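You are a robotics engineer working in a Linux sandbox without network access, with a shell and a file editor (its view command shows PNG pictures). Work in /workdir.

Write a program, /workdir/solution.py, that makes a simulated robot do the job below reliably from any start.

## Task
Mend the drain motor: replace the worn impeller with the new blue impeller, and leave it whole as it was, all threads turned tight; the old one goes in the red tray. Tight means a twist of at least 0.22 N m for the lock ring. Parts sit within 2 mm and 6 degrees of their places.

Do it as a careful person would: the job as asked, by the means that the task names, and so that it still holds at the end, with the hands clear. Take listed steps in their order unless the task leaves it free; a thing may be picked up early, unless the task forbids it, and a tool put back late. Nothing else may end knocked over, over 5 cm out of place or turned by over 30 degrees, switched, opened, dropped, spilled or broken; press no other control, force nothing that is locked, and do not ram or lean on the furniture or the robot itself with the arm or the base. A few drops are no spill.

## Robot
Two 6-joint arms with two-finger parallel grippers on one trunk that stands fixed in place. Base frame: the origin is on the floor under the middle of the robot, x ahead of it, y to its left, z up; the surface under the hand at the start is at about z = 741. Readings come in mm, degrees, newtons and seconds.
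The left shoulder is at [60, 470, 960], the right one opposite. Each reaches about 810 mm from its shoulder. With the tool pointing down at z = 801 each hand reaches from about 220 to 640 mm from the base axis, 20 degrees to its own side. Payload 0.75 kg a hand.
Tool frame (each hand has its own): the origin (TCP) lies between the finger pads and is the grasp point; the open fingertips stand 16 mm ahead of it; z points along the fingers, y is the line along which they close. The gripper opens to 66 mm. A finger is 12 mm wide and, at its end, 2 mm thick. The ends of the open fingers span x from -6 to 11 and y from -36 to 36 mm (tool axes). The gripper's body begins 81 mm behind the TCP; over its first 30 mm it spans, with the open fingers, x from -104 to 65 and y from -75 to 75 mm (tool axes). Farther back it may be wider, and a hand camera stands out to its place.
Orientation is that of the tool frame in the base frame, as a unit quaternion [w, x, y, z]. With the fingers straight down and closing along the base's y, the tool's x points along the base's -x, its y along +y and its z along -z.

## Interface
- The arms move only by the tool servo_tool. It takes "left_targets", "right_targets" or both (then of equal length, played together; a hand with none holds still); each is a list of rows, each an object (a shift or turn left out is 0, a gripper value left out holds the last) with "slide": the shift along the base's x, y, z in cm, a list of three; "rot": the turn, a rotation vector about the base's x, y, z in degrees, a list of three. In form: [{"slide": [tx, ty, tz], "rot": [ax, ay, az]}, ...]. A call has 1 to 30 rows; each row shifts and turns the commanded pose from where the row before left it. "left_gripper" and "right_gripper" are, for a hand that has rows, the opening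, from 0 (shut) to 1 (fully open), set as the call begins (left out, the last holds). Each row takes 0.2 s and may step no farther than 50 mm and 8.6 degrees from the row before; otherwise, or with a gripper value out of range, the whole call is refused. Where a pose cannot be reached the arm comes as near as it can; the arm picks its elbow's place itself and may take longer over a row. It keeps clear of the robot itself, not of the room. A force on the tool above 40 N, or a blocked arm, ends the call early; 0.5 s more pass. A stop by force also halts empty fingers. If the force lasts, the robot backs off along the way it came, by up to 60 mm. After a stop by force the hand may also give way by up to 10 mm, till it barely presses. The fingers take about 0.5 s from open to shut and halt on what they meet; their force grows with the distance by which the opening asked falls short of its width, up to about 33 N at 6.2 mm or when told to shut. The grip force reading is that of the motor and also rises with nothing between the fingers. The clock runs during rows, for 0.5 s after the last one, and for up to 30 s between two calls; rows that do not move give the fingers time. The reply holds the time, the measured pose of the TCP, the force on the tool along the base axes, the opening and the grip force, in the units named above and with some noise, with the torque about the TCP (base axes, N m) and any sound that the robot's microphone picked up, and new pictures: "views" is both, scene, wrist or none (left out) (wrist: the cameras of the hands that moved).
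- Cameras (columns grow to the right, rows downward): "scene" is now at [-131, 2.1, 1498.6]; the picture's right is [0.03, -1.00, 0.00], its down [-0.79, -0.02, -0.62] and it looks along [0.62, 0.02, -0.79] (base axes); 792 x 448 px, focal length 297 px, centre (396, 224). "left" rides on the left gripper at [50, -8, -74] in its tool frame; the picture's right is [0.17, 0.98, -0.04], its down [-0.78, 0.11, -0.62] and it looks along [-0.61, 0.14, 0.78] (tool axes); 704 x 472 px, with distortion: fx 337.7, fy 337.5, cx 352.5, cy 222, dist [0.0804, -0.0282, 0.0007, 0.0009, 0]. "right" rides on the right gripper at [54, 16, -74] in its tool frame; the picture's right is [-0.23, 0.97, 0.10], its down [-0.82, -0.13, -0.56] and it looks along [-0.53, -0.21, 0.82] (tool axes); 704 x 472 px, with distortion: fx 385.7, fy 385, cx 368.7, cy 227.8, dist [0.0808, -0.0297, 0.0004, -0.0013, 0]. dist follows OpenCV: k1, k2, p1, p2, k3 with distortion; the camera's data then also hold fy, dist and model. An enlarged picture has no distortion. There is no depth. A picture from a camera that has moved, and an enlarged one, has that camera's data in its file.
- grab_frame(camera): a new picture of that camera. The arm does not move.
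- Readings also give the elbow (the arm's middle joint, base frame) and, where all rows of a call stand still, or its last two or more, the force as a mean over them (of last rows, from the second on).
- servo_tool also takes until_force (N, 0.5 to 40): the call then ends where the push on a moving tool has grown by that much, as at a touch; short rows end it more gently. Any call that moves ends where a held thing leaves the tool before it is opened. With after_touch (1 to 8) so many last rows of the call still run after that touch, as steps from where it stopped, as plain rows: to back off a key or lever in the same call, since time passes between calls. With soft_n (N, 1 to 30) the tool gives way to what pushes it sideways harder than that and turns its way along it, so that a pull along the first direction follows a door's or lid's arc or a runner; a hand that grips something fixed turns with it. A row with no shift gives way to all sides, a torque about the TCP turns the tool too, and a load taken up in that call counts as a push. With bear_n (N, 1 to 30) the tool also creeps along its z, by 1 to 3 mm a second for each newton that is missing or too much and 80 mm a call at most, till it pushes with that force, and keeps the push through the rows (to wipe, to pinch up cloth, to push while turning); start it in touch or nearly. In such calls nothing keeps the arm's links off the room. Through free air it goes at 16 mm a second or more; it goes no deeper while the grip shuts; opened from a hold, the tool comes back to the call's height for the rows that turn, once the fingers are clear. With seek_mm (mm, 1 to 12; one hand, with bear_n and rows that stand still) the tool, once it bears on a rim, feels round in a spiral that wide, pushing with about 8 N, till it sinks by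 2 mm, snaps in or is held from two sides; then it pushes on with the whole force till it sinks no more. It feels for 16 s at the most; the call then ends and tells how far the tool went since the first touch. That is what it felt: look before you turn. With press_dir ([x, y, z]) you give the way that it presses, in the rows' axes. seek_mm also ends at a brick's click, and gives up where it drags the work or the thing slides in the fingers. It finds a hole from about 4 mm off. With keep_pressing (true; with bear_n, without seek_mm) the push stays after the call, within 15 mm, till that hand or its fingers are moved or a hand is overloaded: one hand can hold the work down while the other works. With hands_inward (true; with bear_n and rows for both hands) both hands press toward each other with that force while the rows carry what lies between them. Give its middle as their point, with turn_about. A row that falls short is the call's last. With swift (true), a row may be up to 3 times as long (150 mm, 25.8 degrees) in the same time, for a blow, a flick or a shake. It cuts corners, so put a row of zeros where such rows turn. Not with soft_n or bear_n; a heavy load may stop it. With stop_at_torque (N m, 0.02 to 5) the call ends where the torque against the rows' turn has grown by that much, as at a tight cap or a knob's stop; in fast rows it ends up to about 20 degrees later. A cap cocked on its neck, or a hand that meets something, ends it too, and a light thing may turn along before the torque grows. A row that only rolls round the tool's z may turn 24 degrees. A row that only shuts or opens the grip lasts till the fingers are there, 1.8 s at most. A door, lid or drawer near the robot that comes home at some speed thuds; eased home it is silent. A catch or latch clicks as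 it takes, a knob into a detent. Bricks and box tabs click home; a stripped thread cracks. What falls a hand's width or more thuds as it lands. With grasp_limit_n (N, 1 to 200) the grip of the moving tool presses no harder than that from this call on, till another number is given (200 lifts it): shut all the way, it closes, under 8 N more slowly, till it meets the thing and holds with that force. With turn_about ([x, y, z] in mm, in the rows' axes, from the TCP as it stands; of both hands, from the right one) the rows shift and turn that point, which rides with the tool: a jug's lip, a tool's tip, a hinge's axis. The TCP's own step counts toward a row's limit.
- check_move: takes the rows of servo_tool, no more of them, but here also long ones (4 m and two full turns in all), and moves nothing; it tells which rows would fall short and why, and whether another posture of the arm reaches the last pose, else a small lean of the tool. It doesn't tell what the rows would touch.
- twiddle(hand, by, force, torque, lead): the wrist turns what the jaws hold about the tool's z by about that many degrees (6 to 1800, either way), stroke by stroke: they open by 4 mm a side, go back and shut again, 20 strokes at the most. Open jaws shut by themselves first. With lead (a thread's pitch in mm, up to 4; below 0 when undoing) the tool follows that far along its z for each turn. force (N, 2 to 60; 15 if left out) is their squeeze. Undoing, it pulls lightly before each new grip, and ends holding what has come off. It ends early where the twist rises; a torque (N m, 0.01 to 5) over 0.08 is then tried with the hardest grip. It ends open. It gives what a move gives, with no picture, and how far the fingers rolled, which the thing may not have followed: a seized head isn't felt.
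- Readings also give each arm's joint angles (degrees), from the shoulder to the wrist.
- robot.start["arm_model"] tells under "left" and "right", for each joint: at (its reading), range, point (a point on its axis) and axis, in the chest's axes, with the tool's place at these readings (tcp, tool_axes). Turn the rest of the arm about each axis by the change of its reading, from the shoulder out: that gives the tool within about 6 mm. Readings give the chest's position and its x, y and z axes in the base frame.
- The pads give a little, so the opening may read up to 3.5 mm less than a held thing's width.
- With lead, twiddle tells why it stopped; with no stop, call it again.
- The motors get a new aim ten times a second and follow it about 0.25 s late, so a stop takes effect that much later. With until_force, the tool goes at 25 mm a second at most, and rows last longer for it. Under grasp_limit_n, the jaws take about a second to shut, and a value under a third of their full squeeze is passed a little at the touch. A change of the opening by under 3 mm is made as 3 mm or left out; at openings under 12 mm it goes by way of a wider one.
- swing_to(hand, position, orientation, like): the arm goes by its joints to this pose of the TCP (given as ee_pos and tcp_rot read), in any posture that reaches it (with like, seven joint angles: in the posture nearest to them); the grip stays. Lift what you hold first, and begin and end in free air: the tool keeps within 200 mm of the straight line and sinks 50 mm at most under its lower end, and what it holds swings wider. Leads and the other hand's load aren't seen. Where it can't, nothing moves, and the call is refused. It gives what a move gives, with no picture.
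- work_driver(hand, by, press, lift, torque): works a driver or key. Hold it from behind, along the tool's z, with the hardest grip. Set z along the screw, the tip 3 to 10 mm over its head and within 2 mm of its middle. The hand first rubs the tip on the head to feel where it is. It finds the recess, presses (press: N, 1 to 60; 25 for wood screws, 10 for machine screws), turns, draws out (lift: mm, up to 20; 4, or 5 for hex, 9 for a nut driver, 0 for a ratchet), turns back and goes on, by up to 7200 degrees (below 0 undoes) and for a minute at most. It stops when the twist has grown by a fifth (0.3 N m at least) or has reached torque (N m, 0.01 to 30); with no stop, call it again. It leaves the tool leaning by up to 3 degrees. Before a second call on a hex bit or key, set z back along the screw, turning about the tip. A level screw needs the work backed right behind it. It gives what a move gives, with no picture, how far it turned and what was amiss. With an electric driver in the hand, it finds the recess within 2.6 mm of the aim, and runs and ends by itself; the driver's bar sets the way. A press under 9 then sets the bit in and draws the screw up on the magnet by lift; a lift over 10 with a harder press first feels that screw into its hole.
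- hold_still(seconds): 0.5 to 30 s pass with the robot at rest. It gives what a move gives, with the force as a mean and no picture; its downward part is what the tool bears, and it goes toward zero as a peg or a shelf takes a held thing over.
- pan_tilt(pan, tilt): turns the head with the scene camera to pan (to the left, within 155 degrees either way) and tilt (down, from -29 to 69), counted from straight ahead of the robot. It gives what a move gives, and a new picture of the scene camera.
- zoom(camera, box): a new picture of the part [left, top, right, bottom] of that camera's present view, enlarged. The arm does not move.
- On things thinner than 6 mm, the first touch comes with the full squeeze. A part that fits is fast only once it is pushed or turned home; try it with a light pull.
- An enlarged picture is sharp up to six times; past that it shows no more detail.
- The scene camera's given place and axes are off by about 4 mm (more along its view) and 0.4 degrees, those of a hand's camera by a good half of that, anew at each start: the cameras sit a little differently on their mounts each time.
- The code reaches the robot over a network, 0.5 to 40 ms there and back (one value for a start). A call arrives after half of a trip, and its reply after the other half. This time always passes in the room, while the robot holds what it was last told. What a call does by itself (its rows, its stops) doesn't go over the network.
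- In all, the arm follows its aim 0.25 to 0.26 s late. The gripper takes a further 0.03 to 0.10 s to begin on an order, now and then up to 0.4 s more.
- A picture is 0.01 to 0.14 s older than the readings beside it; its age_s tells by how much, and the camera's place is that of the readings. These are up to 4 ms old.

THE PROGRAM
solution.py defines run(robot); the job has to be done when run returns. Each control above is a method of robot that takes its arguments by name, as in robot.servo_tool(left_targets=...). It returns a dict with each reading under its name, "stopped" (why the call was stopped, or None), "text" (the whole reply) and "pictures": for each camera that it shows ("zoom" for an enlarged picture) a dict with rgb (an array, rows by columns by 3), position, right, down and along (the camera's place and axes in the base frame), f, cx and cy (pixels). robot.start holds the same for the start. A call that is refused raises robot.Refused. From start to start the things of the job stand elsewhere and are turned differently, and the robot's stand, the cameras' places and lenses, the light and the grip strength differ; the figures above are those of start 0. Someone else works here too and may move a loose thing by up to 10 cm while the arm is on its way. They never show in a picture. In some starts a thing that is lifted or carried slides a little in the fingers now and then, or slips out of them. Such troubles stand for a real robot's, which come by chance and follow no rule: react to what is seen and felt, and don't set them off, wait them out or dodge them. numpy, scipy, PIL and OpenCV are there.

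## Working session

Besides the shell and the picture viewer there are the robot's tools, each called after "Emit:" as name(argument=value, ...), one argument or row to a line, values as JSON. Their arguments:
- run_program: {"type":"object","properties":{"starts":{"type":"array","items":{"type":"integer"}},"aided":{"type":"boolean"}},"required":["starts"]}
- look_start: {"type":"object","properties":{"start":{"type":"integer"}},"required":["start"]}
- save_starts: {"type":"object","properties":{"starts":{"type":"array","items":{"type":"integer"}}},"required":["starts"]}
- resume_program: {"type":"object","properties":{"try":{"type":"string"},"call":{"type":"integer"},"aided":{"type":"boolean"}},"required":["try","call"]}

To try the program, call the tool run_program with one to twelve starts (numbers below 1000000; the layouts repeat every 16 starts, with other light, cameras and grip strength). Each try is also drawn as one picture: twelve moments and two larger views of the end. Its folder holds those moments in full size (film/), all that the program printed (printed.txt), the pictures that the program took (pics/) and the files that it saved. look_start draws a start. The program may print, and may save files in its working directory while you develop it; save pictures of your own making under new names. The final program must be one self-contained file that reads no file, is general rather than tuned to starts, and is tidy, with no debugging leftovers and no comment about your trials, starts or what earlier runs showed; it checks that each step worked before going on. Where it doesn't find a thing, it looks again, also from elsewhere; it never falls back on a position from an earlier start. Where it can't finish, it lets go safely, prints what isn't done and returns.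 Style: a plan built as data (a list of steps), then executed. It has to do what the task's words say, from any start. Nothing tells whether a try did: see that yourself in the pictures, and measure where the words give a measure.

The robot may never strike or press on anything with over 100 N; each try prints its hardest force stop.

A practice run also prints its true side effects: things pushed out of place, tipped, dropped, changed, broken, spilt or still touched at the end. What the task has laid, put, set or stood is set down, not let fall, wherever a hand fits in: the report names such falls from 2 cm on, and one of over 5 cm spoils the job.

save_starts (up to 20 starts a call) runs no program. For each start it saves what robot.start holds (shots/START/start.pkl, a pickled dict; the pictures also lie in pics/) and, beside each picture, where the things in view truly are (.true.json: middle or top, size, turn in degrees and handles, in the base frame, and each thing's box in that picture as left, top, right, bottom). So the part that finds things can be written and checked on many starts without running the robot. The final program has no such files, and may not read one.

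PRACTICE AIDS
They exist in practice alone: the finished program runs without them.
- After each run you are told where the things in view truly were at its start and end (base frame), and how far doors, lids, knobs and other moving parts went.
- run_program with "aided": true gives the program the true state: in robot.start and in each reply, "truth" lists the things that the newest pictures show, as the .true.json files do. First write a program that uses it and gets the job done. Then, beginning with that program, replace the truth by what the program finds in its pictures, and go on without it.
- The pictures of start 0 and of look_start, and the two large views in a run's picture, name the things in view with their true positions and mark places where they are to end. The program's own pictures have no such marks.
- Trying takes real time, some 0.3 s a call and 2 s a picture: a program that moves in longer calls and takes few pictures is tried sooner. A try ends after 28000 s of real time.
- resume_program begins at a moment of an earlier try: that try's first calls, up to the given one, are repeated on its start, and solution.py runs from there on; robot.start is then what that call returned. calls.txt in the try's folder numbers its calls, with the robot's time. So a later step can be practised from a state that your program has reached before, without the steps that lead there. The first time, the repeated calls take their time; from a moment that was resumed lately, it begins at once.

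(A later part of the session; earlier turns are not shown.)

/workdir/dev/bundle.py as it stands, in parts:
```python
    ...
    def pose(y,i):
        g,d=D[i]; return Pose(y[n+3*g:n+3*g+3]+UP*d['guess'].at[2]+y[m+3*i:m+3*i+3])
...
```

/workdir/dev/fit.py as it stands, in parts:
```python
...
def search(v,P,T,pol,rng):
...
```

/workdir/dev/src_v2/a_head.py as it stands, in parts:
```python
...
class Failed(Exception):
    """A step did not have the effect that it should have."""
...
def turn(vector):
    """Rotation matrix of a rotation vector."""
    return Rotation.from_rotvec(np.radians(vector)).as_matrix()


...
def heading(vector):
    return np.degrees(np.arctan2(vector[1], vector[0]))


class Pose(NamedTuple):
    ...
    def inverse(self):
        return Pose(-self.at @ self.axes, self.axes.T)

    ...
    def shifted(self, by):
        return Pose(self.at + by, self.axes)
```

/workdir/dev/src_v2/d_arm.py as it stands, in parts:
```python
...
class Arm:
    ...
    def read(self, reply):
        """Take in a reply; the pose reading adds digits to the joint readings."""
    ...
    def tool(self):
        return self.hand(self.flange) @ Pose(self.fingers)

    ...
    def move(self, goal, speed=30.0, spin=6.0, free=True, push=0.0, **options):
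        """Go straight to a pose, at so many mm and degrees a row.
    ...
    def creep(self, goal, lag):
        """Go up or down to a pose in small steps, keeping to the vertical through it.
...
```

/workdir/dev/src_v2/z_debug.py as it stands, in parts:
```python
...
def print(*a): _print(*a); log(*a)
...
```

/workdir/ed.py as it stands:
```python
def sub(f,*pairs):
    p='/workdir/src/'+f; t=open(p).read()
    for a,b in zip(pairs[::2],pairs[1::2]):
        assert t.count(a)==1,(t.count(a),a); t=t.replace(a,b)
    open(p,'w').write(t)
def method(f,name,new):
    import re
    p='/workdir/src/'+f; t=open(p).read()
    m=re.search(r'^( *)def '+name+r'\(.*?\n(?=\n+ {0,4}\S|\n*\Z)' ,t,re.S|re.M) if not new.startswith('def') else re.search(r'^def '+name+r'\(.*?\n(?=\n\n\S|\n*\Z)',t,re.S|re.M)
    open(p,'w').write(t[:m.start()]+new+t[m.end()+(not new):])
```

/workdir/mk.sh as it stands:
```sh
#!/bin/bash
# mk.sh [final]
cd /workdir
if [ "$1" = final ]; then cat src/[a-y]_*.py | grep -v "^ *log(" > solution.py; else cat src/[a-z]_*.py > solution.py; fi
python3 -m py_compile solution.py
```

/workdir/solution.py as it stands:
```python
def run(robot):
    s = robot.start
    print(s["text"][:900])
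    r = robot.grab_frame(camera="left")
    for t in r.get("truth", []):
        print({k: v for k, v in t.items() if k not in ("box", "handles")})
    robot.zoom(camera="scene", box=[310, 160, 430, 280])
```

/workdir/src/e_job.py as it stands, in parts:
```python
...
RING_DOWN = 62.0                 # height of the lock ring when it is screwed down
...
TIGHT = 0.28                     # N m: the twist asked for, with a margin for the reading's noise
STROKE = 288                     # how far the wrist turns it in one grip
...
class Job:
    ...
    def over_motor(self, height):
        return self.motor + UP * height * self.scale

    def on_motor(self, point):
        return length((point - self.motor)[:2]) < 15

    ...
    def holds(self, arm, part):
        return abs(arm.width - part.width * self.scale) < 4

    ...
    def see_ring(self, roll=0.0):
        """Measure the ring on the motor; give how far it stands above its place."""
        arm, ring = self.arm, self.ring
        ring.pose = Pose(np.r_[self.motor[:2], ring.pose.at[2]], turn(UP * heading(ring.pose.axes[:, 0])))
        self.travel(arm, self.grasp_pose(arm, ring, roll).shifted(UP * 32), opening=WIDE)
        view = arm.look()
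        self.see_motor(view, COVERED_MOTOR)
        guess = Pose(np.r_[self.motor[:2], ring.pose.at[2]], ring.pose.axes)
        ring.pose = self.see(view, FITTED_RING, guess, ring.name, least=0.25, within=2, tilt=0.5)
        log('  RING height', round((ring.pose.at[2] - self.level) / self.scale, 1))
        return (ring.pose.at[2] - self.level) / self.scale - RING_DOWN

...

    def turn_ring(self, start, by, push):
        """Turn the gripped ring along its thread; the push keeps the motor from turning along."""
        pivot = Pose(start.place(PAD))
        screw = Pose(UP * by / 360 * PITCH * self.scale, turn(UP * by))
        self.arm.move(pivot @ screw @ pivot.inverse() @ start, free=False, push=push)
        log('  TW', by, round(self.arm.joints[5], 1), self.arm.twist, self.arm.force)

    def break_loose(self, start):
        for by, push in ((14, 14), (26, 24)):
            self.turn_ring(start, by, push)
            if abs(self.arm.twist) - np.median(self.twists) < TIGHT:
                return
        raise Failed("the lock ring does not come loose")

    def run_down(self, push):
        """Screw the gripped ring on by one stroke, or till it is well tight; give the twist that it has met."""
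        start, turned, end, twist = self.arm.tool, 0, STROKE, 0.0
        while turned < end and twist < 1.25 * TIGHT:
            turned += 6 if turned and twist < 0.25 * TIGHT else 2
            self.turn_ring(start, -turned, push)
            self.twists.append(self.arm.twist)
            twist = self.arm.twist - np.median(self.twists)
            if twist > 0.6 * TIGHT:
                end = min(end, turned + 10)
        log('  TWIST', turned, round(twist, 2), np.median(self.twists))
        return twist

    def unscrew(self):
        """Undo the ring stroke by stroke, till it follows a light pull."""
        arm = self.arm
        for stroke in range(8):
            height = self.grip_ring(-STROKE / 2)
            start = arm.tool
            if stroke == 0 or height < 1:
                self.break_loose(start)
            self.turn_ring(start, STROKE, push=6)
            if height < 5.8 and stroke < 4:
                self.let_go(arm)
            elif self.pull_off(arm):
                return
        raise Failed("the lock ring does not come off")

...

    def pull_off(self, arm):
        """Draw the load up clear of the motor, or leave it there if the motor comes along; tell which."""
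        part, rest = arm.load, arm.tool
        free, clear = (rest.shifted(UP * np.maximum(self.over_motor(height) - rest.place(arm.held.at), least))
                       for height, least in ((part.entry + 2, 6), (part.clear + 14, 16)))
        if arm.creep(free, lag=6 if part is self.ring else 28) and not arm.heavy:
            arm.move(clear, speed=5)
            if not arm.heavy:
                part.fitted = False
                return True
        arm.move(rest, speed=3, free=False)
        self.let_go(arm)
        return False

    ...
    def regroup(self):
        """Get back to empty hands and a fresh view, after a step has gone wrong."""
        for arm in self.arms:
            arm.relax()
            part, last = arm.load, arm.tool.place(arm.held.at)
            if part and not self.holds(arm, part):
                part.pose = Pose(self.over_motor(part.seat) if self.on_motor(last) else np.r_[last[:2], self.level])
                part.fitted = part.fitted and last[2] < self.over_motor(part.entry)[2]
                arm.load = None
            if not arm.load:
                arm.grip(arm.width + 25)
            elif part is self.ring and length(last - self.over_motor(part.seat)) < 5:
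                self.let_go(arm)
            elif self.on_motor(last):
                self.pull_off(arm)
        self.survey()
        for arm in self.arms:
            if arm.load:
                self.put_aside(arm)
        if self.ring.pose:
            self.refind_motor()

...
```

View /workdir/pics/m.png

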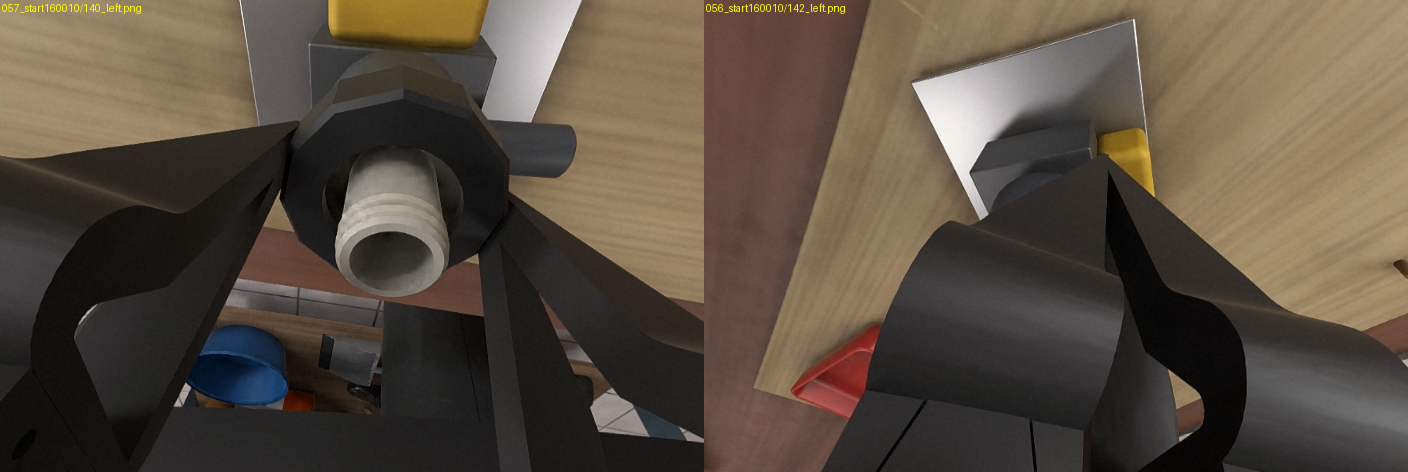

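```bash
cd /workdir && cat src/c_vision.py | sed -n '/^def locate/,/^class Survey/p' | head -90; ./mk.sh final; cat >> solution.py <<'EOF'


def run(robot):
    np.set_printoptions(precision=1, suppress=True)
    job = Job(robot)
    arm = job.arm = job.arms[0]
    arm.aim = arm.joints + arm.sag
    start = arm.tool
    for by in range(18, 200, 18):
        try:
            job.turn_ring(start, by, 6)
        except Failed as e:
            print(e)
        r = robot.grab_frame(camera="left")
        print(by, arm.tool.at, arm.width, arm.force, arm.twist, [(t["centre"], t["yaw"], t["tilt"]) for t in r["truth"] if t["name"] in ("drain motor", "lock ring")])
EOF
```

```text
def locate(view, shape, guess, scale, within=6.0, height=20.0, tilt=5.0, leans=()):
    """Find a model near a guess; give the share of its edges that agree, and its pose.

    within is how far to search; height and tilt tell how uncertain the guess
    is in these; leans are further tilts to try in every direction.
    """
    tone = view.rgb @ np.float32(shape.tone)
    tries = [guess.axes @ turn(UP * yaw) for yaw in ((0, 10, -10) if shape.flats else (0,))]
    tries += [turn(turn(UP * way)[0] * lean) for lean in leans for way in range(0, 360, 45 if lean < FALLEN else 15)]
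    pivot = UP * shape.middle * scale

    def turned(axes):
        return Pose(guess.place(pivot), axes) @ Pose(-pivot)

    starts = sorted((sweep(view, tone, shape, turned(axes), scale, within) for axes in tries),
                    key=lambda start: -start[0])
    spread = np.array([within, within, height, tilt, tilt, 10.0 if shape.flats else 0.01])
    fits = [refine(view, tone, shape, pose, scale, turned(pose.axes), spread, spans)
            for pose in [guess] + [pose for _, pose in starts[:3]]
            for spans in ((12, 9, 7, 5, 4, 3, 2, 2), (4, 3, 3, 2, 2))]
    return max(fits, key=lambda fit: fit[0])


def largest(mask):
    """The largest solid piece of a mask."""
    labels, _ = ndimage.label(ndimage.binary_opening(mask, iterations=2))
    return labels == 1 + np.bincount(labels.ravel(), minlength=2)[1:].argmax()


def hull_of(mask):
    hull = mask.astype(np.uint8)
    if mask.any():
        cv2.fillConvexPoly(hull, cv2.convexHull(cv2.findNonZero(hull)), 1)
    return hull > 0


class Survey:
```

Emit:
resume_program(
  try="055_start160010",
  call=109,
  aided=true,
)

```text
start 160010: the program ran to its end; ended at 276 s after 22 calls; force stops 0; side effects: dp ring is still touched; picture: runs/058_start160010/film.png
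truly, at the start (base frame, mm): drain motor middle [446.0, 67.0, 785.0], turned -96.0 degrees; blue impeller middle [554.0, -214.0, 766.0], turned 103.0 degrees; pump cover middle [446.0, 67.0, 832.0], turned -96.0 degrees; lock ring middle [446.0, 67.0, 818.0], turned -96.0 degrees; scrap top [385.0, -178.0, 753.0], turned 63.0 degrees; drain motor parts board middle [485.0, -6.0, 749.0], turned -103.0 degrees; red tray middle [385.0, -178.0, 760.0], turned 63.0 degrees
truly, at the end (base frame, mm): drain motor middle [440.0, 70.0, 785.0], turned -89.0 degrees; blue impeller middle [554.0, -214.0, 766.0], turned 103.0 degrees; pump cover middle [440.0, 70.0, 832.0], turned -90.0 degrees; lock ring middle [440.0, 70.0, 824.0], turned -164.0 degrees; worn impeller middle [440.0, 70.0, 817.0], turned -89.0 degrees; scrap top [385.0, -178.0, 753.0], turned 63.0 degrees; drain motor parts board middle [485.0, -6.0, 749.0], turned -103.0 degrees; red tray middle [385.0, -178.0, 760.0], turned 63.0 degrees; drain motor leaflet middle [752.0, -134.0, 871.0], turned -104.0 degrees
18 [442.5  64.7 830.9] 56.2 12.0 -1.0 [([444.0, 69.0, 785.0], -94.0, 0), ([444.0, 69.0, 825.0], -90.0, 0)]
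36 [449.8  67.9 830.3] 54.2 11.1 -0.85 [([444.0, 70.0, 785.0], -92.0, 0), ([444.0, 70.0, 825.0], -88.0, 0)]
54 [456.4  75.8 828.4] 48.4 10.9 -0.57 [([444.0, 70.0, 785.0], -92.0, 0), ([444.0, 70.0, 825.0], -88.0, 0)]
the left arm stopped in row 8 (left hand): the held thing left the tool; the commanded pose is now the measured one
72 [465.8  98.4 820.9] 0.0 -0.4 0.02 [([444.0, 69.0, 785.0], -92.0, 0), ([444.0, 69.0, 824.0], -100.0, 0)]
90 [463.9  92.3 828.6] 0.0 4.6 -0.21 [([444.0, 65.0, 790.0], -92.0, 6), ([443.0, 61.0, 830.0], -100.0, 6)]
108 [466.9  92.2 831.6] 0.0 2.1 -0.13 [([444.0, 66.0, 789.0], -92.0, 5), ([443.0, 62.0, 829.0], -109.0, 5)]
126 [469.   90.5 830.9] 0.0 1.1 -0.05 [([443.0, 68.0, 786.0], -92.0, 1), ([442.0, 68.0, 826.0], -129.0, 1)]
144 [468.2  89.6 830.4] 0.0 1.7 -0.11 [([442.0, 69.0, 785.0], -91.0, 1), ([442.0, 68.0, 825.0], -137.0, 1)]
162 [469.5  89.4 828.8] 0.0 3.6 -0.23 [([442.0, 69.0, 785.0], -90.0, 0), ([442.0, 69.0, 824.0], -146.0, 0)]
180 [473.2  90.2 828.7] 0.0 5.3 -0.19 [([441.0, 69.0, 785.0], -90.0, 0), ([441.0, 69.0, 824.0], -158.0, 0)]
198 [473.5  92.  827.3] 0.0 3.6 -0.13 [([440.0, 70.0, 785.0], -89.0, 0), ([440.0, 70.0, 824.0], -164.0, 0)]
```

```bash
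cd /workdir && ./mk.sh final; cat >> solution.py <<'EOF'


def run(robot):
    np.set_printoptions(precision=1, suppress=True)
    job = Job(robot)
    arm = job.arm = job.arms[0]
    arm.aim = arm.joints + arm.sag
    start = arm.tool
    def show(tag):
        r = robot.grab_frame(camera="left")
        print(tag, arm.tool.at, round(arm.joints[5], 1), arm.width, arm.force, arm.twist, [(*t["centre"], t["yaw"], t["tilt"]) for t in r["truth"] if t["name"] in ("drain motor", "lock ring")])
    for by in (2, 4, 6, 0, -4, -8, -14, -8, 0, 4, 6, 0):
        job.turn_ring(start, by, 0)
        show(by)
    for up in (4, 8, 12, 16):
        arm.move(start.shifted(UP * up), free=False)
        show("up")
EOF
```

```text
(no output)
```

Emit:
resume_program(
  try="055_start160010",
  call=109,
  aided=true,
)

```text
start 160010: the program ran to its end; ended at 270 s after 32 calls; force stops 0; side effects: dp ring is still touched; picture: runs/059_start160010/film.png
truly, at the start (base frame, mm): drain motor middle [446.0, 67.0, 785.0], turned -96.0 degrees; blue impeller middle [554.0, -214.0, 766.0], turned 103.0 degrees; pump cover middle [446.0, 67.0, 832.0], turned -96.0 degrees; lock ring middle [446.0, 67.0, 818.0], turned -96.0 degrees; scrap top [385.0, -178.0, 753.0], turned 63.0 degrees; drain motor parts board middle [485.0, -6.0, 749.0], turned -103.0 degrees; red tray middle [385.0, -178.0, 760.0], turned 63.0 degrees
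truly, at the end (base frame, mm): drain motor middle [443.0, 69.0, 785.0], turned -96.0 degrees; blue impeller middle [554.0, -214.0, 766.0], turned 103.0 degrees; pump cover middle [442.0, 70.0, 832.0], turned -97.0 degrees; lock ring middle [442.0, 71.0, 829.0], turned -96.0 degrees; scrap top [385.0, -178.0, 753.0], turned 63.0 degrees; drain motor parts board middle [485.0, -6.0, 749.0], turned -103.0 degrees; red tray middle [385.0, -178.0, 760.0], turned 63.0 degrees; drain motor leaflet middle [752.0, -134.0, 871.0], turned -104.0 degrees
2 [441.   64.7 833.9] -152.2 54.6 2.3 -0.13 [(444.0, 68.0, 785.0, -97.0, 0), (444.0, 68.0, 825.0, -93.0, 0)]
4 [440.9  64.6 833.9] -151.3 54.6 4.3 -0.8 [(444.0, 68.0, 785.0, -96.0, 0), (444.0, 68.0, 825.0, -92.0, 0)]
6 [440.8  64.6 833.8] -149.8 54.6 4.4 -0.81 [(444.0, 68.0, 785.0, -95.0, 0), (444.0, 68.0, 825.0, -91.0, 0)]
0 [440.8  64.7 833.8] -154.4 54.6 -0.6 0.07 [(444.0, 68.0, 785.0, -95.0, 0), (444.0, 68.0, 825.0, -95.0, 0)]
-4 [440.8  65.  833.7] -158.2 54.6 4.1 0.13 [(444.0, 68.0, 785.0, -95.0, 0), (444.0, 68.0, 824.0, -99.0, 0)]
-8 [440.5  65.5 833.5] -162.3 54.6 4.8 0.07 [(444.0, 68.0, 785.0, -96.0, 0), (444.0, 68.0, 824.0, -103.0, 0)]
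-14 [440.5  65.7 833.5] -168.3 54.6 2.7 0.09 [(444.0, 68.0, 785.0, -96.0, 0), (444.0, 68.0, 824.0, -109.0, 0)]
-8 [440.2  65.8 833.6] -162.4 54.6 0.9 -0.13 [(443.0, 69.0, 785.0, -96.0, 0), (443.0, 69.0, 824.0, -103.0, 0)]
0 [439.9  65.6 833.7] -154.4 54.6 3.3 -0.15 [(443.0, 69.0, 785.0, -96.0, 0), (443.0, 69.0, 824.0, -95.0, 0)]
4 [440.   65.7 833.9] -150.1 54.6 0.0 -0.04 [(443.0, 69.0, 785.0, -96.0, 0), (443.0, 69.0, 825.0, -91.0, 0)]
6 [440.1  65.7 833.7] -148.5 54.6 4.3 -0.08 [(443.0, 69.0, 785.0, -96.0, 0), (443.0, 69.0, 825.0, -89.0, 0)]
0 [439.9  65.9 834.4] -154.5 54.6 -0.5 0.04 [(443.0, 69.0, 785.0, -96.0, 0), (443.0, 69.0, 825.0, -95.0, 0)]
up [439.6  66.1 834.7] -154.2 54.6 -0.2 -0.04 [(443.0, 69.0, 785.0, -96.0, 0), (443.0, 69.0, 825.0, -95.0, 0)]
up [439.7  66.2 838.6] -153.8 54.6 -1.7 -0.04 [(443.0, 69.0, 785.0, -96.0, 0), (443.0, 69.0, 829.0, -95.0, 1)]
up [439.4  67.3 838.7] -154.0 54.6 -1.0 0.01 [(443.0, 69.0, 785.0, -96.0, 0), (443.0, 71.0, 829.0, -95.0, 1)]
up [438.5  67.8 838.3] -154.6 54.6 -3.2 0.06 [(443.0, 69.0, 785.0, -96.0, 0), (442.0, 71.0, 829.0, -96.0, 1)]
```

```bash
cd /workdir && ./mk.sh final; cat >> solution.py <<'EOF'


def run(robot):
    np.set_printoptions(precision=1, suppress=True)
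    job = Job(robot)
    arm = job.arm = job.arms[0]
    arm.aim = arm.joints + arm.sag
    start = arm.tool
    def show(tag):
        r = robot.grab_frame(camera="left")
        print(tag, round(arm.joints[5], 1), arm.force, arm.twist, [(t["centre"][2], t["yaw"]) for t in r["truth"] if t["name"] in ("drain motor", "lock ring")])
    for by in (5, 0, 6, -3, 7, -6, 8, -10, 9, 12):
        job.turn_ring(start, by, 0)
        show(by)
EOF
grep -c "RING height" runs/*/log.txt | tail -0; python3 - <<'EOF'
import glob,re
for f in sorted(glob.glob('runs/0[2-5]*/log.txt')):
    t=open(f).read()
    m=re.search(r"STEP unscrew.*?(?=STEP lift)",t,re.S)
    if m:
        h=re.findall(r"RING height ([\d.]+)",m.group(0))
        if len(h)!=5: print(f.split('/')[1],h)
EOF
for d in runs/05[45]_*; do echo -n "$(basename $d):$(wc -l < $d/calls.txt) "; done
```

```text
031_start2 ['62.3', '63.5', '65.2', '68.9']
031_start4 ['62.9', '64.4', '65.9', '67.3']
032_start9 ['62.2', '63.8', '68.4', '70.1']
033_start1 ['62.9', '64.1', '65.8', '67.1']
033_start6 ['62.7', '64.1', '65.6', '66.9', '68.6', '69.1', '69.0']
033_start9 ['62.4', '63.8', '65.4', '66.6']
035_start12 ['61.9', '63.4', '65.0', '66.6']
035_start14 ['62.4', '63.6', '65.8', '67.2']
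035_start4 ['62.8', '64.3', '65.9', '67.5']
035_start7 ['62.0', '63.8', '65.4', '67.1']
036_start7 ['62.0', '63.7', '65.3', '66.8']
040_start35 ['62.2', '63.8', '65.5', '70.3']
041_start42 ['61.7', '61.5', '63.1', '64.8', '66.3', '68.0']
051_start52 ['63.3', '64.7', '66.2', '67.9']
052_start35 ['62.1', '64.0', '65.3', '70.3']
052_start36 ['63.1', '64.5', '66.2', '68.0']
053_start34 ['62.5', '64.0', '65.6', '67.1', '68.0', '68.1']
053_start35 ['62.0', '63.9', '65.5', '70.4']
054_start200:601 054_start201:558 054_start202:673 054_start203:626 054_start204:647 054_start205:632 054_start206:513 054_start207:666 054_start208:646 054_start209:690 054_start210:575 054_start211:599 055_start160010:192 055_start1604:547 055_start212:576 055_start213:613 055_start214:625 055_start215:594 055_start320015:633 055_start3205:611 055_start4806:607 055_start640001:668 055_start6407:573 055_start80012:645 
```

Emit:
resume_program(
  try="055_start160010",
  call=109,
  aided=true,
)

```text
start 160010: the program ran to its end; ended at 265 s after 20 calls; force stops 0; side effects: dp ring is still touched; picture: runs/060_start160010/film.png
truly, at the start (base frame, mm): drain motor middle [446.0, 67.0, 785.0], turned -96.0 degrees; blue impeller middle [554.0, -214.0, 766.0], turned 103.0 degrees; pump cover middle [446.0, 67.0, 832.0], turned -96.0 degrees; lock ring middle [446.0, 67.0, 818.0], turned -96.0 degrees; scrap top [385.0, -178.0, 753.0], turned 63.0 degrees; drain motor parts board middle [485.0, -6.0, 749.0], turned -103.0 degrees; red tray middle [385.0, -178.0, 760.0], turned 63.0 degrees
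truly, at the end (base frame, mm): drain motor middle [442.0, 66.0, 785.0], turned -81.0 degrees; blue impeller middle [554.0, -214.0, 766.0], turned 103.0 degrees; pump cover middle [443.0, 67.0, 832.0], turned -81.0 degrees; lock ring middle [442.0, 66.0, 825.0], turned -86.0 degrees; scrap top [385.0, -178.0, 753.0], turned 63.0 degrees; drain motor parts board middle [485.0, -6.0, 749.0], turned -103.0 degrees; red tray middle [385.0, -178.0, 760.0], turned 63.0 degrees; drain motor leaflet middle [752.0, -134.0, 871.0], turned -104.0 degrees
5 -150.6 4.4 -0.72 [(785.0, -96.0), (825.0, -91.0)]
0 -154.1 3.9 0.1 [(785.0, -96.0), (824.0, -95.0)]
6 -149.2 0.1 -0.47 [(785.0, -94.0), (825.0, -90.0)]
-3 -157.1 2.5 0.09 [(785.0, -94.0), (824.0, -98.0)]
7 -148.3 3.1 -0.71 [(785.0, -94.0), (825.0, -89.0)]
-6 -160.3 4.6 0.08 [(785.0, -94.0), (824.0, -101.0)]
8 -146.4 4.4 -0.06 [(785.0, -94.0), (825.0, -87.0)]
-10 -164.3 4.1 0.07 [(785.0, -94.0), (825.0, -105.0)]
9 -146.6 7.4 -0.81 [(785.0, -84.0), (825.0, -89.0)]
12 -143.5 3.1 -0.78 [(785.0, -81.0), (825.0, -86.0)]
```

```bash
cd /workdir && cat > /tmp/e.py <<'EOF'
from ed import *
sub('src/e_job.py',
'''        ring.pose = Pose(np.r_[self.motor[:2], ring.pose.at[2]], turn(UP * heading(ring.pose.axes[:, 0])))
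''',
'''        height = np.clip((ring.pose.at[2] - self.level) / self.scale, RING_DOWN, ring.entry)
        ring.pose = Pose(self.over_motor(height), turn(UP * heading(ring.pose.axes[:, 0])))
''',
'''        guess = Pose(np.r_[self.motor[:2], ring.pose.at[2]], ring.pose.axes)
''',
'''        guess = Pose(self.over_motor(height), ring.pose.axes)
''',
'''    def turn_ring(self, start, by, push):''', '''    def turn_ring(self, start, by, push, **options):''',
'''pivot.inverse() @ start, free=False, push=push)''', '''pivot.inverse() @ start, free=False, push=push, **options)''',
'''    def run_down(self, push):''',
'''    def run_up(self, start):
        """Undo the gripped ring by one stroke; where it binds, turn it back and come again."""
        for _ in range(3):
            with suppress(Failed):
                return self.turn_ring(start, STROKE, push=6, stop_at_torque=1.25 * TIGHT)
            if not self.holds(self.arm, self.ring):
                raise Failed("the lock ring has slipped out of the fingers")
            self.turn_ring(start, -14, push=0)
        raise Failed("the lock ring binds")

    def run_down(self, push):''',
'''            if stroke == 0 or height < 1:
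                self.break_loose(start)
            self.turn_ring(start, STROKE, push=6)
''',
'''            if height < (1 if stroke else 4):
                self.break_loose(start)
            self.run_up(start)
''',
'''                part.pose = Pose(self.over_motor(part.seat) if self.on_motor(last) else np.r_[last[:2], self.level])
                part.fitted = part.fitted and last[2] < self.over_motor(part.entry)[2]
''',
'''                part.fitted = part.fitted and last[2] < self.over_motor(part.entry)[2]
                stayed = part.fitted or self.on_motor(last)
                part.pose = Pose(self.over_motor(part.seat) if stayed else np.r_[last[:2], self.level])
''')
EOF
PYTHONPATH=. python3 /tmp/e.py && ./mk.sh final; cat >> solution.py <<'EOF'


def run(robot):
    np.set_printoptions(precision=1, suppress=True)
    job = Job(robot)
    arm = job.arm = job.arms[0]
    arm.aim = arm.joints + arm.sag
    start = arm.tool
    inner = job.turn_ring
    def show(start, by, *a, **k):
        try:
            inner(start, by, *a, **k)
        except Failed as e:
            print(e); raise
        finally:
            r = robot.grab_frame(camera="left")
            print(by, arm.tool.at, round(arm.joints[5], 1), arm.width, arm.force, arm.twist, [(*t["centre"], t["yaw"]) for t in r["truth"] if t["name"] in ("drain motor", "lock ring")])
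    job.turn_ring = show
    job.run_up(start)
    print(arm.creep(arm.tool.shifted(UP * 9), lag=6))
    r = robot.grab_frame(camera="left")
    print([(*t["centre"], t["yaw"]) for t in r["truth"] if t["name"] in ("drain motor", "lock ring")])
EOF
```

```text
Traceback (most recent call last):
  File "/tmp/e.py", line 2, in <module>
    sub('src/e_job.py',
    ~~~^^^^^^^^^^^^^^^^
  File "/workdir/ed.py", line 2, in sub
    p='/workdir/src/'+f; t=open(p).read()
                           ~~~~^^^
FileNotFoundError: [Errno 2] No such file or directory: '/workdir/src/src/e_job.py'
```

Emit:
resume_program(
  try="055_start160010",
  call=109,
  aided=true,
)

```text
start 160010: the program crashed; ended at 251 s after 0 calls; force stops 0; side effects: dp ring is still touched; picture: runs/061_start160010/film.png
truly, at the start (base frame, mm): drain motor middle [446.0, 67.0, 785.0], turned -96.0 degrees; blue impeller middle [554.0, -214.0, 766.0], turned 103.0 degrees; pump cover middle [446.0, 67.0, 832.0], turned -96.0 degrees; lock ring middle [446.0, 67.0, 818.0], turned -96.0 degrees; scrap top [385.0, -178.0, 753.0], turned 63.0 degrees; drain motor parts board middle [485.0, -6.0, 749.0], turned -103.0 degrees; red tray middle [385.0, -178.0, 760.0], turned 63.0 degrees
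truly, at the end (base frame, mm): drain motor middle [444.0, 68.0, 785.0], turned -97.0 degrees; blue impeller middle [554.0, -214.0, 766.0], turned 103.0 degrees; pump cover middle [445.0, 68.0, 832.0], turned -96.0 degrees; lock ring middle [444.0, 68.0, 825.0], turned -95.0 degrees; scrap top [385.0, -178.0, 753.0], turned 63.0 degrees; drain motor parts board middle [485.0, -6.0, 749.0], turned -103.0 degrees; red tray middle [385.0, -178.0, 760.0], turned 63.0 degrees; drain motor leaflet middle [752.0, -134.0, 871.0], turned -104.0 degrees
Traceback (most recent call last):
  File "solution.py", line 1426, in run
    job.run_up(start)
    ^^^^^^^^^^
AttributeError: 'Job' object has no attribute 'run_up'
```

```bash
cd /workdir && sed -n '/^def run(robot):$/,$p' solution.py | awk '/^def run\(robot\):$/{n++} n==3' > /tmp/t_runup.py; head -3 /tmp/t_runup.py; sed -i "s#'src/e_job.py'#'e_job.py'#" /tmp/e.py && PYTHONPATH=. python3 /tmp/e.py && ./mk.sh final && diff dev/final_v2.py solution.py; (echo; echo; cat /tmp/t_runup.py) >> solution.py; tail -22 solution.py
```

```text
def run(robot):
    np.set_printoptions(precision=1, suppress=True)
    job = Job(robot)
1066c1066,1067
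<         ring.pose = Pose(np.r_[self.motor[:2], ring.pose.at[2]], turn(UP * heading(ring.pose.axes[:, 0])))
---
>         height = np.clip((ring.pose.at[2] - self.level) / self.scale, RING_DOWN, ring.entry)
>         ring.pose = Pose(self.over_motor(height), turn(UP * heading(ring.pose.axes[:, 0])))
1070c1071
<         guess = Pose(np.r_[self.motor[:2], ring.pose.at[2]], ring.pose.axes)
---
>         guess = Pose(self.over_motor(height), ring.pose.axes)
1079c1080
<     def turn_ring(self, start, by, push):
---
>     def turn_ring(self, start, by, push, **options):
1083c1084
<         self.arm.move(pivot @ screw @ pivot.inverse() @ start, free=False, push=push)
---
>         self.arm.move(pivot @ screw @ pivot.inverse() @ start, free=False, push=push, **options)
1091a1093,1102
>     def run_up(self, start):
>         """Undo the gripped ring by one stroke; where it binds, turn it back and come again."""
>         for _ in range(3):
>             with suppress(Failed):
>                 return self.turn_ring(start, STROKE, push=6, stop_at_torque=1.25 * TIGHT)
>             if not self.holds(self.arm, self.ring):
>                 raise Failed("the lock ring has slipped out of the fingers")
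>             self.turn_ring(start, -14, push=0)
>         raise Failed("the lock ring binds")
> 
1110c1121
<             if stroke == 0 or height < 1:
---
>             if height < (1 if stroke else 4):
1112c1123
<             self.turn_ring(start, STROKE, push=6)
---
>             self.run_up(start)
1320d1330
<                 part.pose = Pose(self.over_motor(part.seat) if self.on_motor(last) else np.r_[last[:2], self.level])
1321a1332,1333
>                 stayed = part.fitted or self.on_motor(last)
>                 part.pose = Pose(self.over_motor(part.seat) if stayed else np.r_[last[:2], self.level])


def run(robot):
    np.set_printoptions(precision=1, suppress=True)
    job = Job(robot)
    arm = job.arm = job.arms[0]
    arm.aim = arm.joints + arm.sag
    start = arm.tool
    inner = job.turn_ring
    def show(start, by, *a, **k):
        try:
            inner(start, by, *a, **k)
        except Failed as e:
            print(e); raise
        finally:
            r = robot.grab_frame(camera="left")
            print(by, arm.tool.at, round(arm.joints[5], 1), arm.width, arm.force, arm.twist, [(*t["centre"], t["yaw"]) for t in r["truth"] if t["name"] in ("drain motor", "lock ring")])
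    job.turn_ring = show
    job.run_up(start)
    print(arm.creep(arm.tool.shifted(UP * 9), lag=6))
    r = robot.grab_frame(camera="left")
    print([(*t["centre"], t["yaw"]) for t in r["truth"] if t["name"] in ("drain motor", "lock ring")])
```

Emit:
resume_program(
  try="055_start160010",
  call=109,
  aided=true,
)

```text
start 160010: the program crashed; ended at 256 s after 2 calls; force stops 0; side effects: dp ring is still touched; picture: runs/062_start160010/film.png
truly, at the start (base frame, mm): drain motor middle [446.0, 67.0, 785.0], turned -96.0 degrees; blue impeller middle [554.0, -214.0, 766.0], turned 103.0 degrees; pump cover middle [446.0, 67.0, 832.0], turned -96.0 degrees; lock ring middle [446.0, 67.0, 818.0], turned -96.0 degrees; scrap top [385.0, -178.0, 753.0], turned 63.0 degrees; drain motor parts board middle [485.0, -6.0, 749.0], turned -103.0 degrees; red tray middle [385.0, -178.0, 760.0], turned 63.0 degrees
truly, at the end (base frame, mm): drain motor middle [439.0, 63.0, 785.0], turned -78.0 degrees; blue impeller middle [554.0, -214.0, 766.0], turned 103.0 degrees; pump cover middle [439.0, 62.0, 832.0], turned -82.0 degrees; lock ring middle [439.0, 63.0, 824.0], turned -99.0 degrees; scrap top [385.0, -178.0, 753.0], turned 63.0 degrees; drain motor parts board middle [485.0, -6.0, 749.0], turned -103.0 degrees; red tray middle [385.0, -178.0, 760.0], turned 63.0 degrees; drain motor leaflet middle [752.0, -134.0, 871.0], turned -104.0 degrees
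the left arm stopped in row 19 (left hand): the held thing left the tool; the commanded pose is now the measured one
288 [458.   94.6 817.7] -74.0 0.0 -0.7 0.06 [(439.0, 63.0, 785.0, -78.0), (439.0, 63.0, 824.0, -99.0)]
Traceback (most recent call last):
  File "solution.py", line 1424, in run
    job.run_up(start)
    ~~~~~~~~~~^^^^^^^
  File "solution.py", line 1099, in run_up
    raise Failed("the lock ring has slipped out of the fingers")
<run_path>.Failed: the lock ring has slipped out of the fingers
```

```bash
cd /workdir && cat > solution.py <<'EOF'
def run(robot):
    r = robot.servo_tool(left_targets=[{"rot": [0, 0, 6]}] * 8, stop_at_torque=0.35, views="wrist")
    print(r["stopped"], r["left_joint angles"], r["left_gripper_width"], r["left_wrist_torque"], r["left_force"])
    print([(*t["centre"], t["yaw"]) for t in r["truth"] if t["name"] in ("drain motor", "lock ring")])
EOF
```

```text
(no output)
```

Emit:
resume_program(
  try="055_start160010",
  call=109,
  aided=true,
)

```text
start 160010: the program ran to its end; ended at 252 s after 1 calls; force stops 0; side effects: dp ring is still touched; picture: runs/063_start160010/film.png
truly, at the start (base frame, mm): drain motor middle [446.0, 67.0, 785.0], turned -96.0 degrees; blue impeller middle [554.0, -214.0, 766.0], turned 103.0 degrees; pump cover middle [446.0, 67.0, 832.0], turned -96.0 degrees; lock ring middle [446.0, 67.0, 818.0], turned -96.0 degrees; scrap top [385.0, -178.0, 753.0], turned 63.0 degrees; drain motor parts board middle [485.0, -6.0, 749.0], turned -103.0 degrees; red tray middle [385.0, -178.0, 760.0], turned 63.0 degrees
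truly, at the end (base frame, mm): drain motor middle [443.0, 67.0, 785.0], turned -89.0 degrees; blue impeller middle [554.0, -214.0, 766.0], turned 103.0 degrees; pump cover middle [444.0, 67.0, 832.0], turned -89.0 degrees; lock ring middle [443.0, 67.0, 825.0], turned -89.0 degrees; scrap top [385.0, -178.0, 753.0], turned 63.0 degrees; drain motor parts board middle [485.0, -6.0, 749.0], turned -103.0 degrees; red tray middle [385.0, -178.0, 760.0], turned 63.0 degrees; drain motor leaflet middle [752.0, -134.0, 871.0], turned -104.0 degrees
stopped in row 3 (left hand): the torque grew by the amount asked; the commanded pose is now the measured one [47.2, 48.7, 0.0, 56.6, -0.6, 74.1, -147.7] 54.6 [-0.36, -0.17, 0.11] [-6.0, 5.5, -0.8]
[(443.0, 67.0, 785.0, -89.0), (443.0, 67.0, 825.0, -89.0)]
```

Emit:
resume_program(
  try="055_start160010",
  call=93,
  aided=true,
)

```text
start 160010: the program ran to its end; ended at 224 s after 1 calls; force stops 0; side effects: dp ring is still touched; picture: runs/064_start160010/film.png
truly, at the start (base frame, mm): drain motor middle [446.0, 67.0, 785.0], turned -96.0 degrees; blue impeller middle [554.0, -214.0, 766.0], turned 103.0 degrees; pump cover middle [446.0, 67.0, 832.0], turned -96.0 degrees; lock ring middle [446.0, 67.0, 818.0], turned -96.0 degrees; scrap top [385.0, -178.0, 753.0], turned 63.0 degrees; drain motor parts board middle [485.0, -6.0, 749.0], turned -103.0 degrees; red tray middle [385.0, -178.0, 760.0], turned 63.0 degrees
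truly, at the end (base frame, mm): drain motor middle [445.0, 67.0, 785.0], turned -97.0 degrees; blue impeller middle [554.0, -214.0, 766.0], turned 103.0 degrees; pump cover middle [445.0, 67.0, 832.0], turned -97.0 degrees; lock ring middle [445.0, 68.0, 825.0], turned -66.0 degrees; scrap top [385.0, -178.0, 753.0], turned 63.0 degrees; drain motor parts board middle [485.0, -6.0, 749.0], turned -103.0 degrees; red tray middle [385.0, -178.0, 760.0], turned 63.0 degrees; drain motor leaflet middle [752.0, -134.0, 871.0], turned -104.0 degrees
None [46.8, 48.7, 0.0, 56.3, -0.4, 74.0, 174.7] 55.0 [0.19, -0.26, -0.1] [4.2, -6.4, 12.3]
[(445.0, 67.0, 785.0, -97.0), (445.0, 68.0, 825.0, -66.0)]
```

```bash
cd /workdir && cat > /tmp/e2.py <<'EOF'
from ed import *
t=open('src/e_job.py').read()
a=t.index("    def run_up(self, start):"); b=t.index("    def run_down(self, push):")
open('src/e_job.py','w').write(t[:a]+t[b:])
sub('e_job.py',
'''    def turn_ring(self, start, by, push, **options):''', '''    def turn_ring(self, start, by, push):''',
'''pivot.inverse() @ start, free=False, push=push, **options)''', '''pivot.inverse() @ start, free=False, push=push)''',
'''    def break_loose(self, start):
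        for by, push in ((14, 14), (26, 24)):
            self.turn_ring(start, by, push)
            if abs(self.arm.twist) - np.median(self.twists) < TIGHT:
                return
''',
'''    def break_loose(self, start, tight):
        """Get the ring turning: bear down on it if it is tight, and ease it back if it binds higher up."""
        for by, push in ((14, 14), (26, 24)) if tight else ((9, 6), (14, 6), (18, 14)):
            self.turn_ring(start, by, push)
            if abs(self.arm.twist) - np.median(self.twists) < TIGHT:
                return
            if not tight:
                self.turn_ring(start, -13, push)
''',
'''            if height < (1 if stroke else 4):
                self.break_loose(start)
            self.run_up(start)
''',
'''            if stroke == 0 or not 1 < height < 5:
                self.break_loose(start, tight=height < 4)
            self.turn_ring(start, STROKE, push=6)
''')
EOF
PYTHONPATH=. python3 /tmp/e2.py && ./mk.sh final && diff dev/final_v2.py solution.py; sed -i 's/    job.run_up(start)/    job.break_loose(start, False); job.turn_ring(start, STROKE, 6)/' /tmp/t_runup.py; (echo; echo; cat /tmp/t_runup.py) >> solution.py
```

```text
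1066c1066,1067
<         ring.pose = Pose(np.r_[self.motor[:2], ring.pose.at[2]], turn(UP * heading(ring.pose.axes[:, 0])))
---
>         height = np.clip((ring.pose.at[2] - self.level) / self.scale, RING_DOWN, ring.entry)
>         ring.pose = Pose(self.over_motor(height), turn(UP * heading(ring.pose.axes[:, 0])))
1070c1071
<         guess = Pose(np.r_[self.motor[:2], ring.pose.at[2]], ring.pose.axes)
---
>         guess = Pose(self.over_motor(height), ring.pose.axes)
1085,1086c1086,1088
<     def break_loose(self, start):
<         for by, push in ((14, 14), (26, 24)):
---
>     def break_loose(self, start, tight):
>         """Get the ring turning: bear down on it if it is tight, and ease it back if it binds higher up."""
>         for by, push in ((14, 14), (26, 24)) if tight else ((9, 6), (14, 6), (18, 14)):
1089a1092,1093
>             if not tight:
>                 self.turn_ring(start, -13, push)
1110,1111c1114,1115
<             if stroke == 0 or height < 1:
<                 self.break_loose(start)
---
>             if stroke == 0 or not 1 < height < 5:
>                 self.break_loose(start, tight=height < 4)
1320d1323
<                 part.pose = Pose(self.over_motor(part.seat) if self.on_motor(last) else np.r_[last[:2], self.level])
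1321a1325,1326
>                 stayed = part.fitted or self.on_motor(last)
>                 part.pose = Pose(self.over_motor(part.seat) if stayed else np.r_[last[:2], self.level])
```

Emit:
resume_program(
  try="055_start160010",
  call=109,
  aided=true,
)

```text
start 160010: the program ran to its end; ended at 273 s after 13 calls; force stops 0; side effects: dp ring is still touched; picture: runs/065_start160010/film.png
truly, at the start (base frame, mm): drain motor middle [446.0, 67.0, 785.0], turned -96.0 degrees; blue impeller middle [554.0, -214.0, 766.0], turned 103.0 degrees; pump cover middle [446.0, 67.0, 832.0], turned -96.0 degrees; lock ring middle [446.0, 67.0, 818.0], turned -96.0 degrees; scrap top [385.0, -178.0, 753.0], turned 63.0 degrees; drain motor parts board middle [485.0, -6.0, 749.0], turned -103.0 degrees; red tray middle [385.0, -178.0, 760.0], turned 63.0 degrees
truly, at the end (base frame, mm): drain motor middle [444.0, 68.0, 785.0], turned -97.0 degrees; blue impeller middle [554.0, -214.0, 766.0], turned 103.0 degrees; pump cover middle [445.0, 68.0, 832.0], turned -96.0 degrees; lock ring middle [445.0, 68.0, 826.0], turned -170.0 degrees; scrap top [385.0, -178.0, 753.0], turned 63.0 degrees; drain motor parts board middle [485.0, -6.0, 749.0], turned -103.0 degrees; red tray middle [385.0, -178.0, 760.0], turned 63.0 degrees; drain motor leaflet middle [752.0, -134.0, 871.0], turned -104.0 degrees
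9 [441.3  64.3 832.5] -146.9 55.0 13.5 -0.99 [(444.0, 68.0, 785.0, -97.0), (444.0, 68.0, 825.0, -92.0)]
-13 [441.6  64.3 831.6] -167.1 55.0 15.6 0.09 [(444.0, 68.0, 785.0, -97.0), (444.0, 68.0, 824.0, -111.0)]
14 [441.2  64.  831.7] -140.4 55.0 14.4 -0.11 [(444.0, 68.0, 785.0, -97.0), (444.0, 68.0, 824.0, -84.0)]
288 [442.3  65.2 831.5] 133.1 55.0 12.8 -0.1 [(444.0, 68.0, 785.0, -97.0), (445.0, 68.0, 825.0, -170.0)]
False
[(444.0, 68.0, 785.0, -97.0), (445.0, 68.0, 826.0, -170.0)]
```

```bash
cd /workdir && cat > /tmp/e3.py <<'EOF'
from ed import *
sub('e_job.py',
'''    def pull_off(self, arm):''', '''    def pull_off(self, arm, firmer=0):''',
'''lag=6 if part is self.ring else 28)''', '''lag=6 + firmer if part is self.ring else 28)''',
'''            elif self.pull_off(arm):
                return
        raise Failed("the lock ring does not come off")''',
'''            elif self.pull_off(arm, firmer=3 * max(stroke - 4, 0)):
                return
        raise Failed("the lock ring does not come off")''')
EOF
PYTHONPATH=. python3 /tmp/e3.py && ./mk.sh && for r in 033_start6 053_start34; do echo == $r; sed -n '/STEP unscrew/,/STEP lift/p' runs/$r/log.txt | grep -E "pull_off|RING h" | cut -c1-130; done
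```

```text
== 033_start6
33   RING height 62.7
45   RING height 64.1
58   RING height 65.6
74   RING height 66.9
92   RING height 68.6
110   RING height 69.1
127   RING height 69.0
== 053_start34
35   RING height 62.5
47   RING height 64.0
59   RING height 65.6
71   RING height 67.1
92   RING height 68.0
128   RING height 68.1
```

Emit:
run_program(
  starts=[160010,34,6],
  aided=true,
)

```text
start 160010: the program ran to its end; ended at 1124 s after 696 calls; force stops 0; side effects: none; picture: runs/066_start160010/film.png
truly, at the start (base frame, mm): drain motor middle [446.0, 67.0, 785.0], turned -96.0 degrees; blue impeller middle [554.0, -214.0, 766.0], turned 103.0 degrees; pump cover middle [446.0, 67.0, 832.0], turned -96.0 degrees; lock ring middle [446.0, 67.0, 818.0], turned -96.0 degrees; scrap top [385.0, -178.0, 753.0], turned 63.0 degrees; drain motor parts board middle [485.0, -6.0, 749.0], turned -103.0 degrees; red tray middle [385.0, -178.0, 760.0], turned 63.0 degrees
truly, at the end (base frame, mm): drain motor middle [438.0, 68.0, 785.0], turned -98.0 degrees; blue impeller middle [438.0, 68.0, 817.0], turned 138.0 degrees; pump cover middle [439.0, 68.0, 832.0], turned -99.0 degrees; lock ring middle [438.0, 68.0, 818.0], turned 14.0 degrees; worn impeller middle [392.0, -176.0, 770.0], turned -114.0 degrees; scrap top [385.0, -177.0, 753.0], turned 63.0 degrees; red tray middle [385.0, -177.0, 760.0], turned 63.0 degrees
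The drain motor is mended.

start 34: the program ran to its end; ended at 967 s after 577 calls; force stops 0; side effects: none; picture: runs/066_start34/film.png
truly, at the start (base frame, mm): drain motor middle [365.0, 91.0, 785.0], turned -54.0 degrees; blue impeller middle [516.0, 51.0, 767.0], turned 129.0 degrees; pump cover middle [365.0, 91.0, 832.0], turned -54.0 degrees; lock ring middle [365.0, 91.0, 818.0], turned -54.0 degrees; worn impeller middle [365.0, 91.0, 817.0], turned -54.0 degrees; scrap top [405.0, -123.0, 754.0], turned 114.0 degrees; red tray middle [405.0, -123.0, 761.0], turned 114.0 degrees; drain motor parts board middle [389.0, 92.0, 750.0], turned -83.0 degrees; drain motor leaflet middle [708.0, 47.0, 873.0], turned -84.0 degrees
truly, at the end (base frame, mm): drain motor middle [361.0, 93.0, 785.0], turned -52.0 degrees; blue impeller middle [361.0, 92.0, 817.0], turned 115.0 degrees; pump cover middle [362.0, 92.0, 832.0], turned -58.0 degrees; lock ring middle [361.0, 93.0, 818.0], turned -107.0 degrees; worn impeller middle [412.0, -116.0, 771.0], turned -70.0 degrees; scrap top [405.0, -123.0, 754.0], turned 114.0 degrees; red tray middle [405.0, -123.0, 761.0], turned 114.0 degrees; drain motor parts board middle [389.0, 92.0, 750.0], turned -83.0 degrees
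The drain motor is mended.

start 6: the program ran to its end; ended at 1076 s after 637 calls; force stops 0; side effects: none; picture: runs/066_start6/film.png
truly, at the start (base frame, mm): drain motor middle [419.0, 71.0, 788.0], turned -95.0 degrees; blue impeller middle [504.0, -54.0, 770.0], turned 156.0 degrees; pump cover middle [419.0, 71.0, 835.0], turned -95.0 degrees; lock ring middle [419.0, 71.0, 821.0], turned -95.0 degrees; scrap top [411.0, -136.0, 757.0], turned 121.0 degrees; red tray middle [411.0, -136.0, 764.0], turned 121.0 degrees; drain motor parts board middle [359.0, 65.0, 753.0], turned -84.0 degrees; drain motor leaflet middle [685.0, -42.0, 875.0], turned -83.0 degrees
truly, at the end (base frame, mm): drain motor middle [416.0, 73.0, 788.0], turned -96.0 degrees; blue impeller middle [416.0, 73.0, 820.0], turned -170.0 degrees; pump cover middle [416.0, 73.0, 835.0], turned -96.0 degrees; lock ring middle [416.0, 73.0, 821.0], turned 61.0 degrees; worn impeller middle [412.0, -140.0, 774.0], turned -109.0 degrees; scrap top [411.0, -135.0, 757.0], turned 121.0 degrees; red tray middle [411.0, -135.0, 764.0], turned 121.0 degrees
The drain motor is mended.
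```

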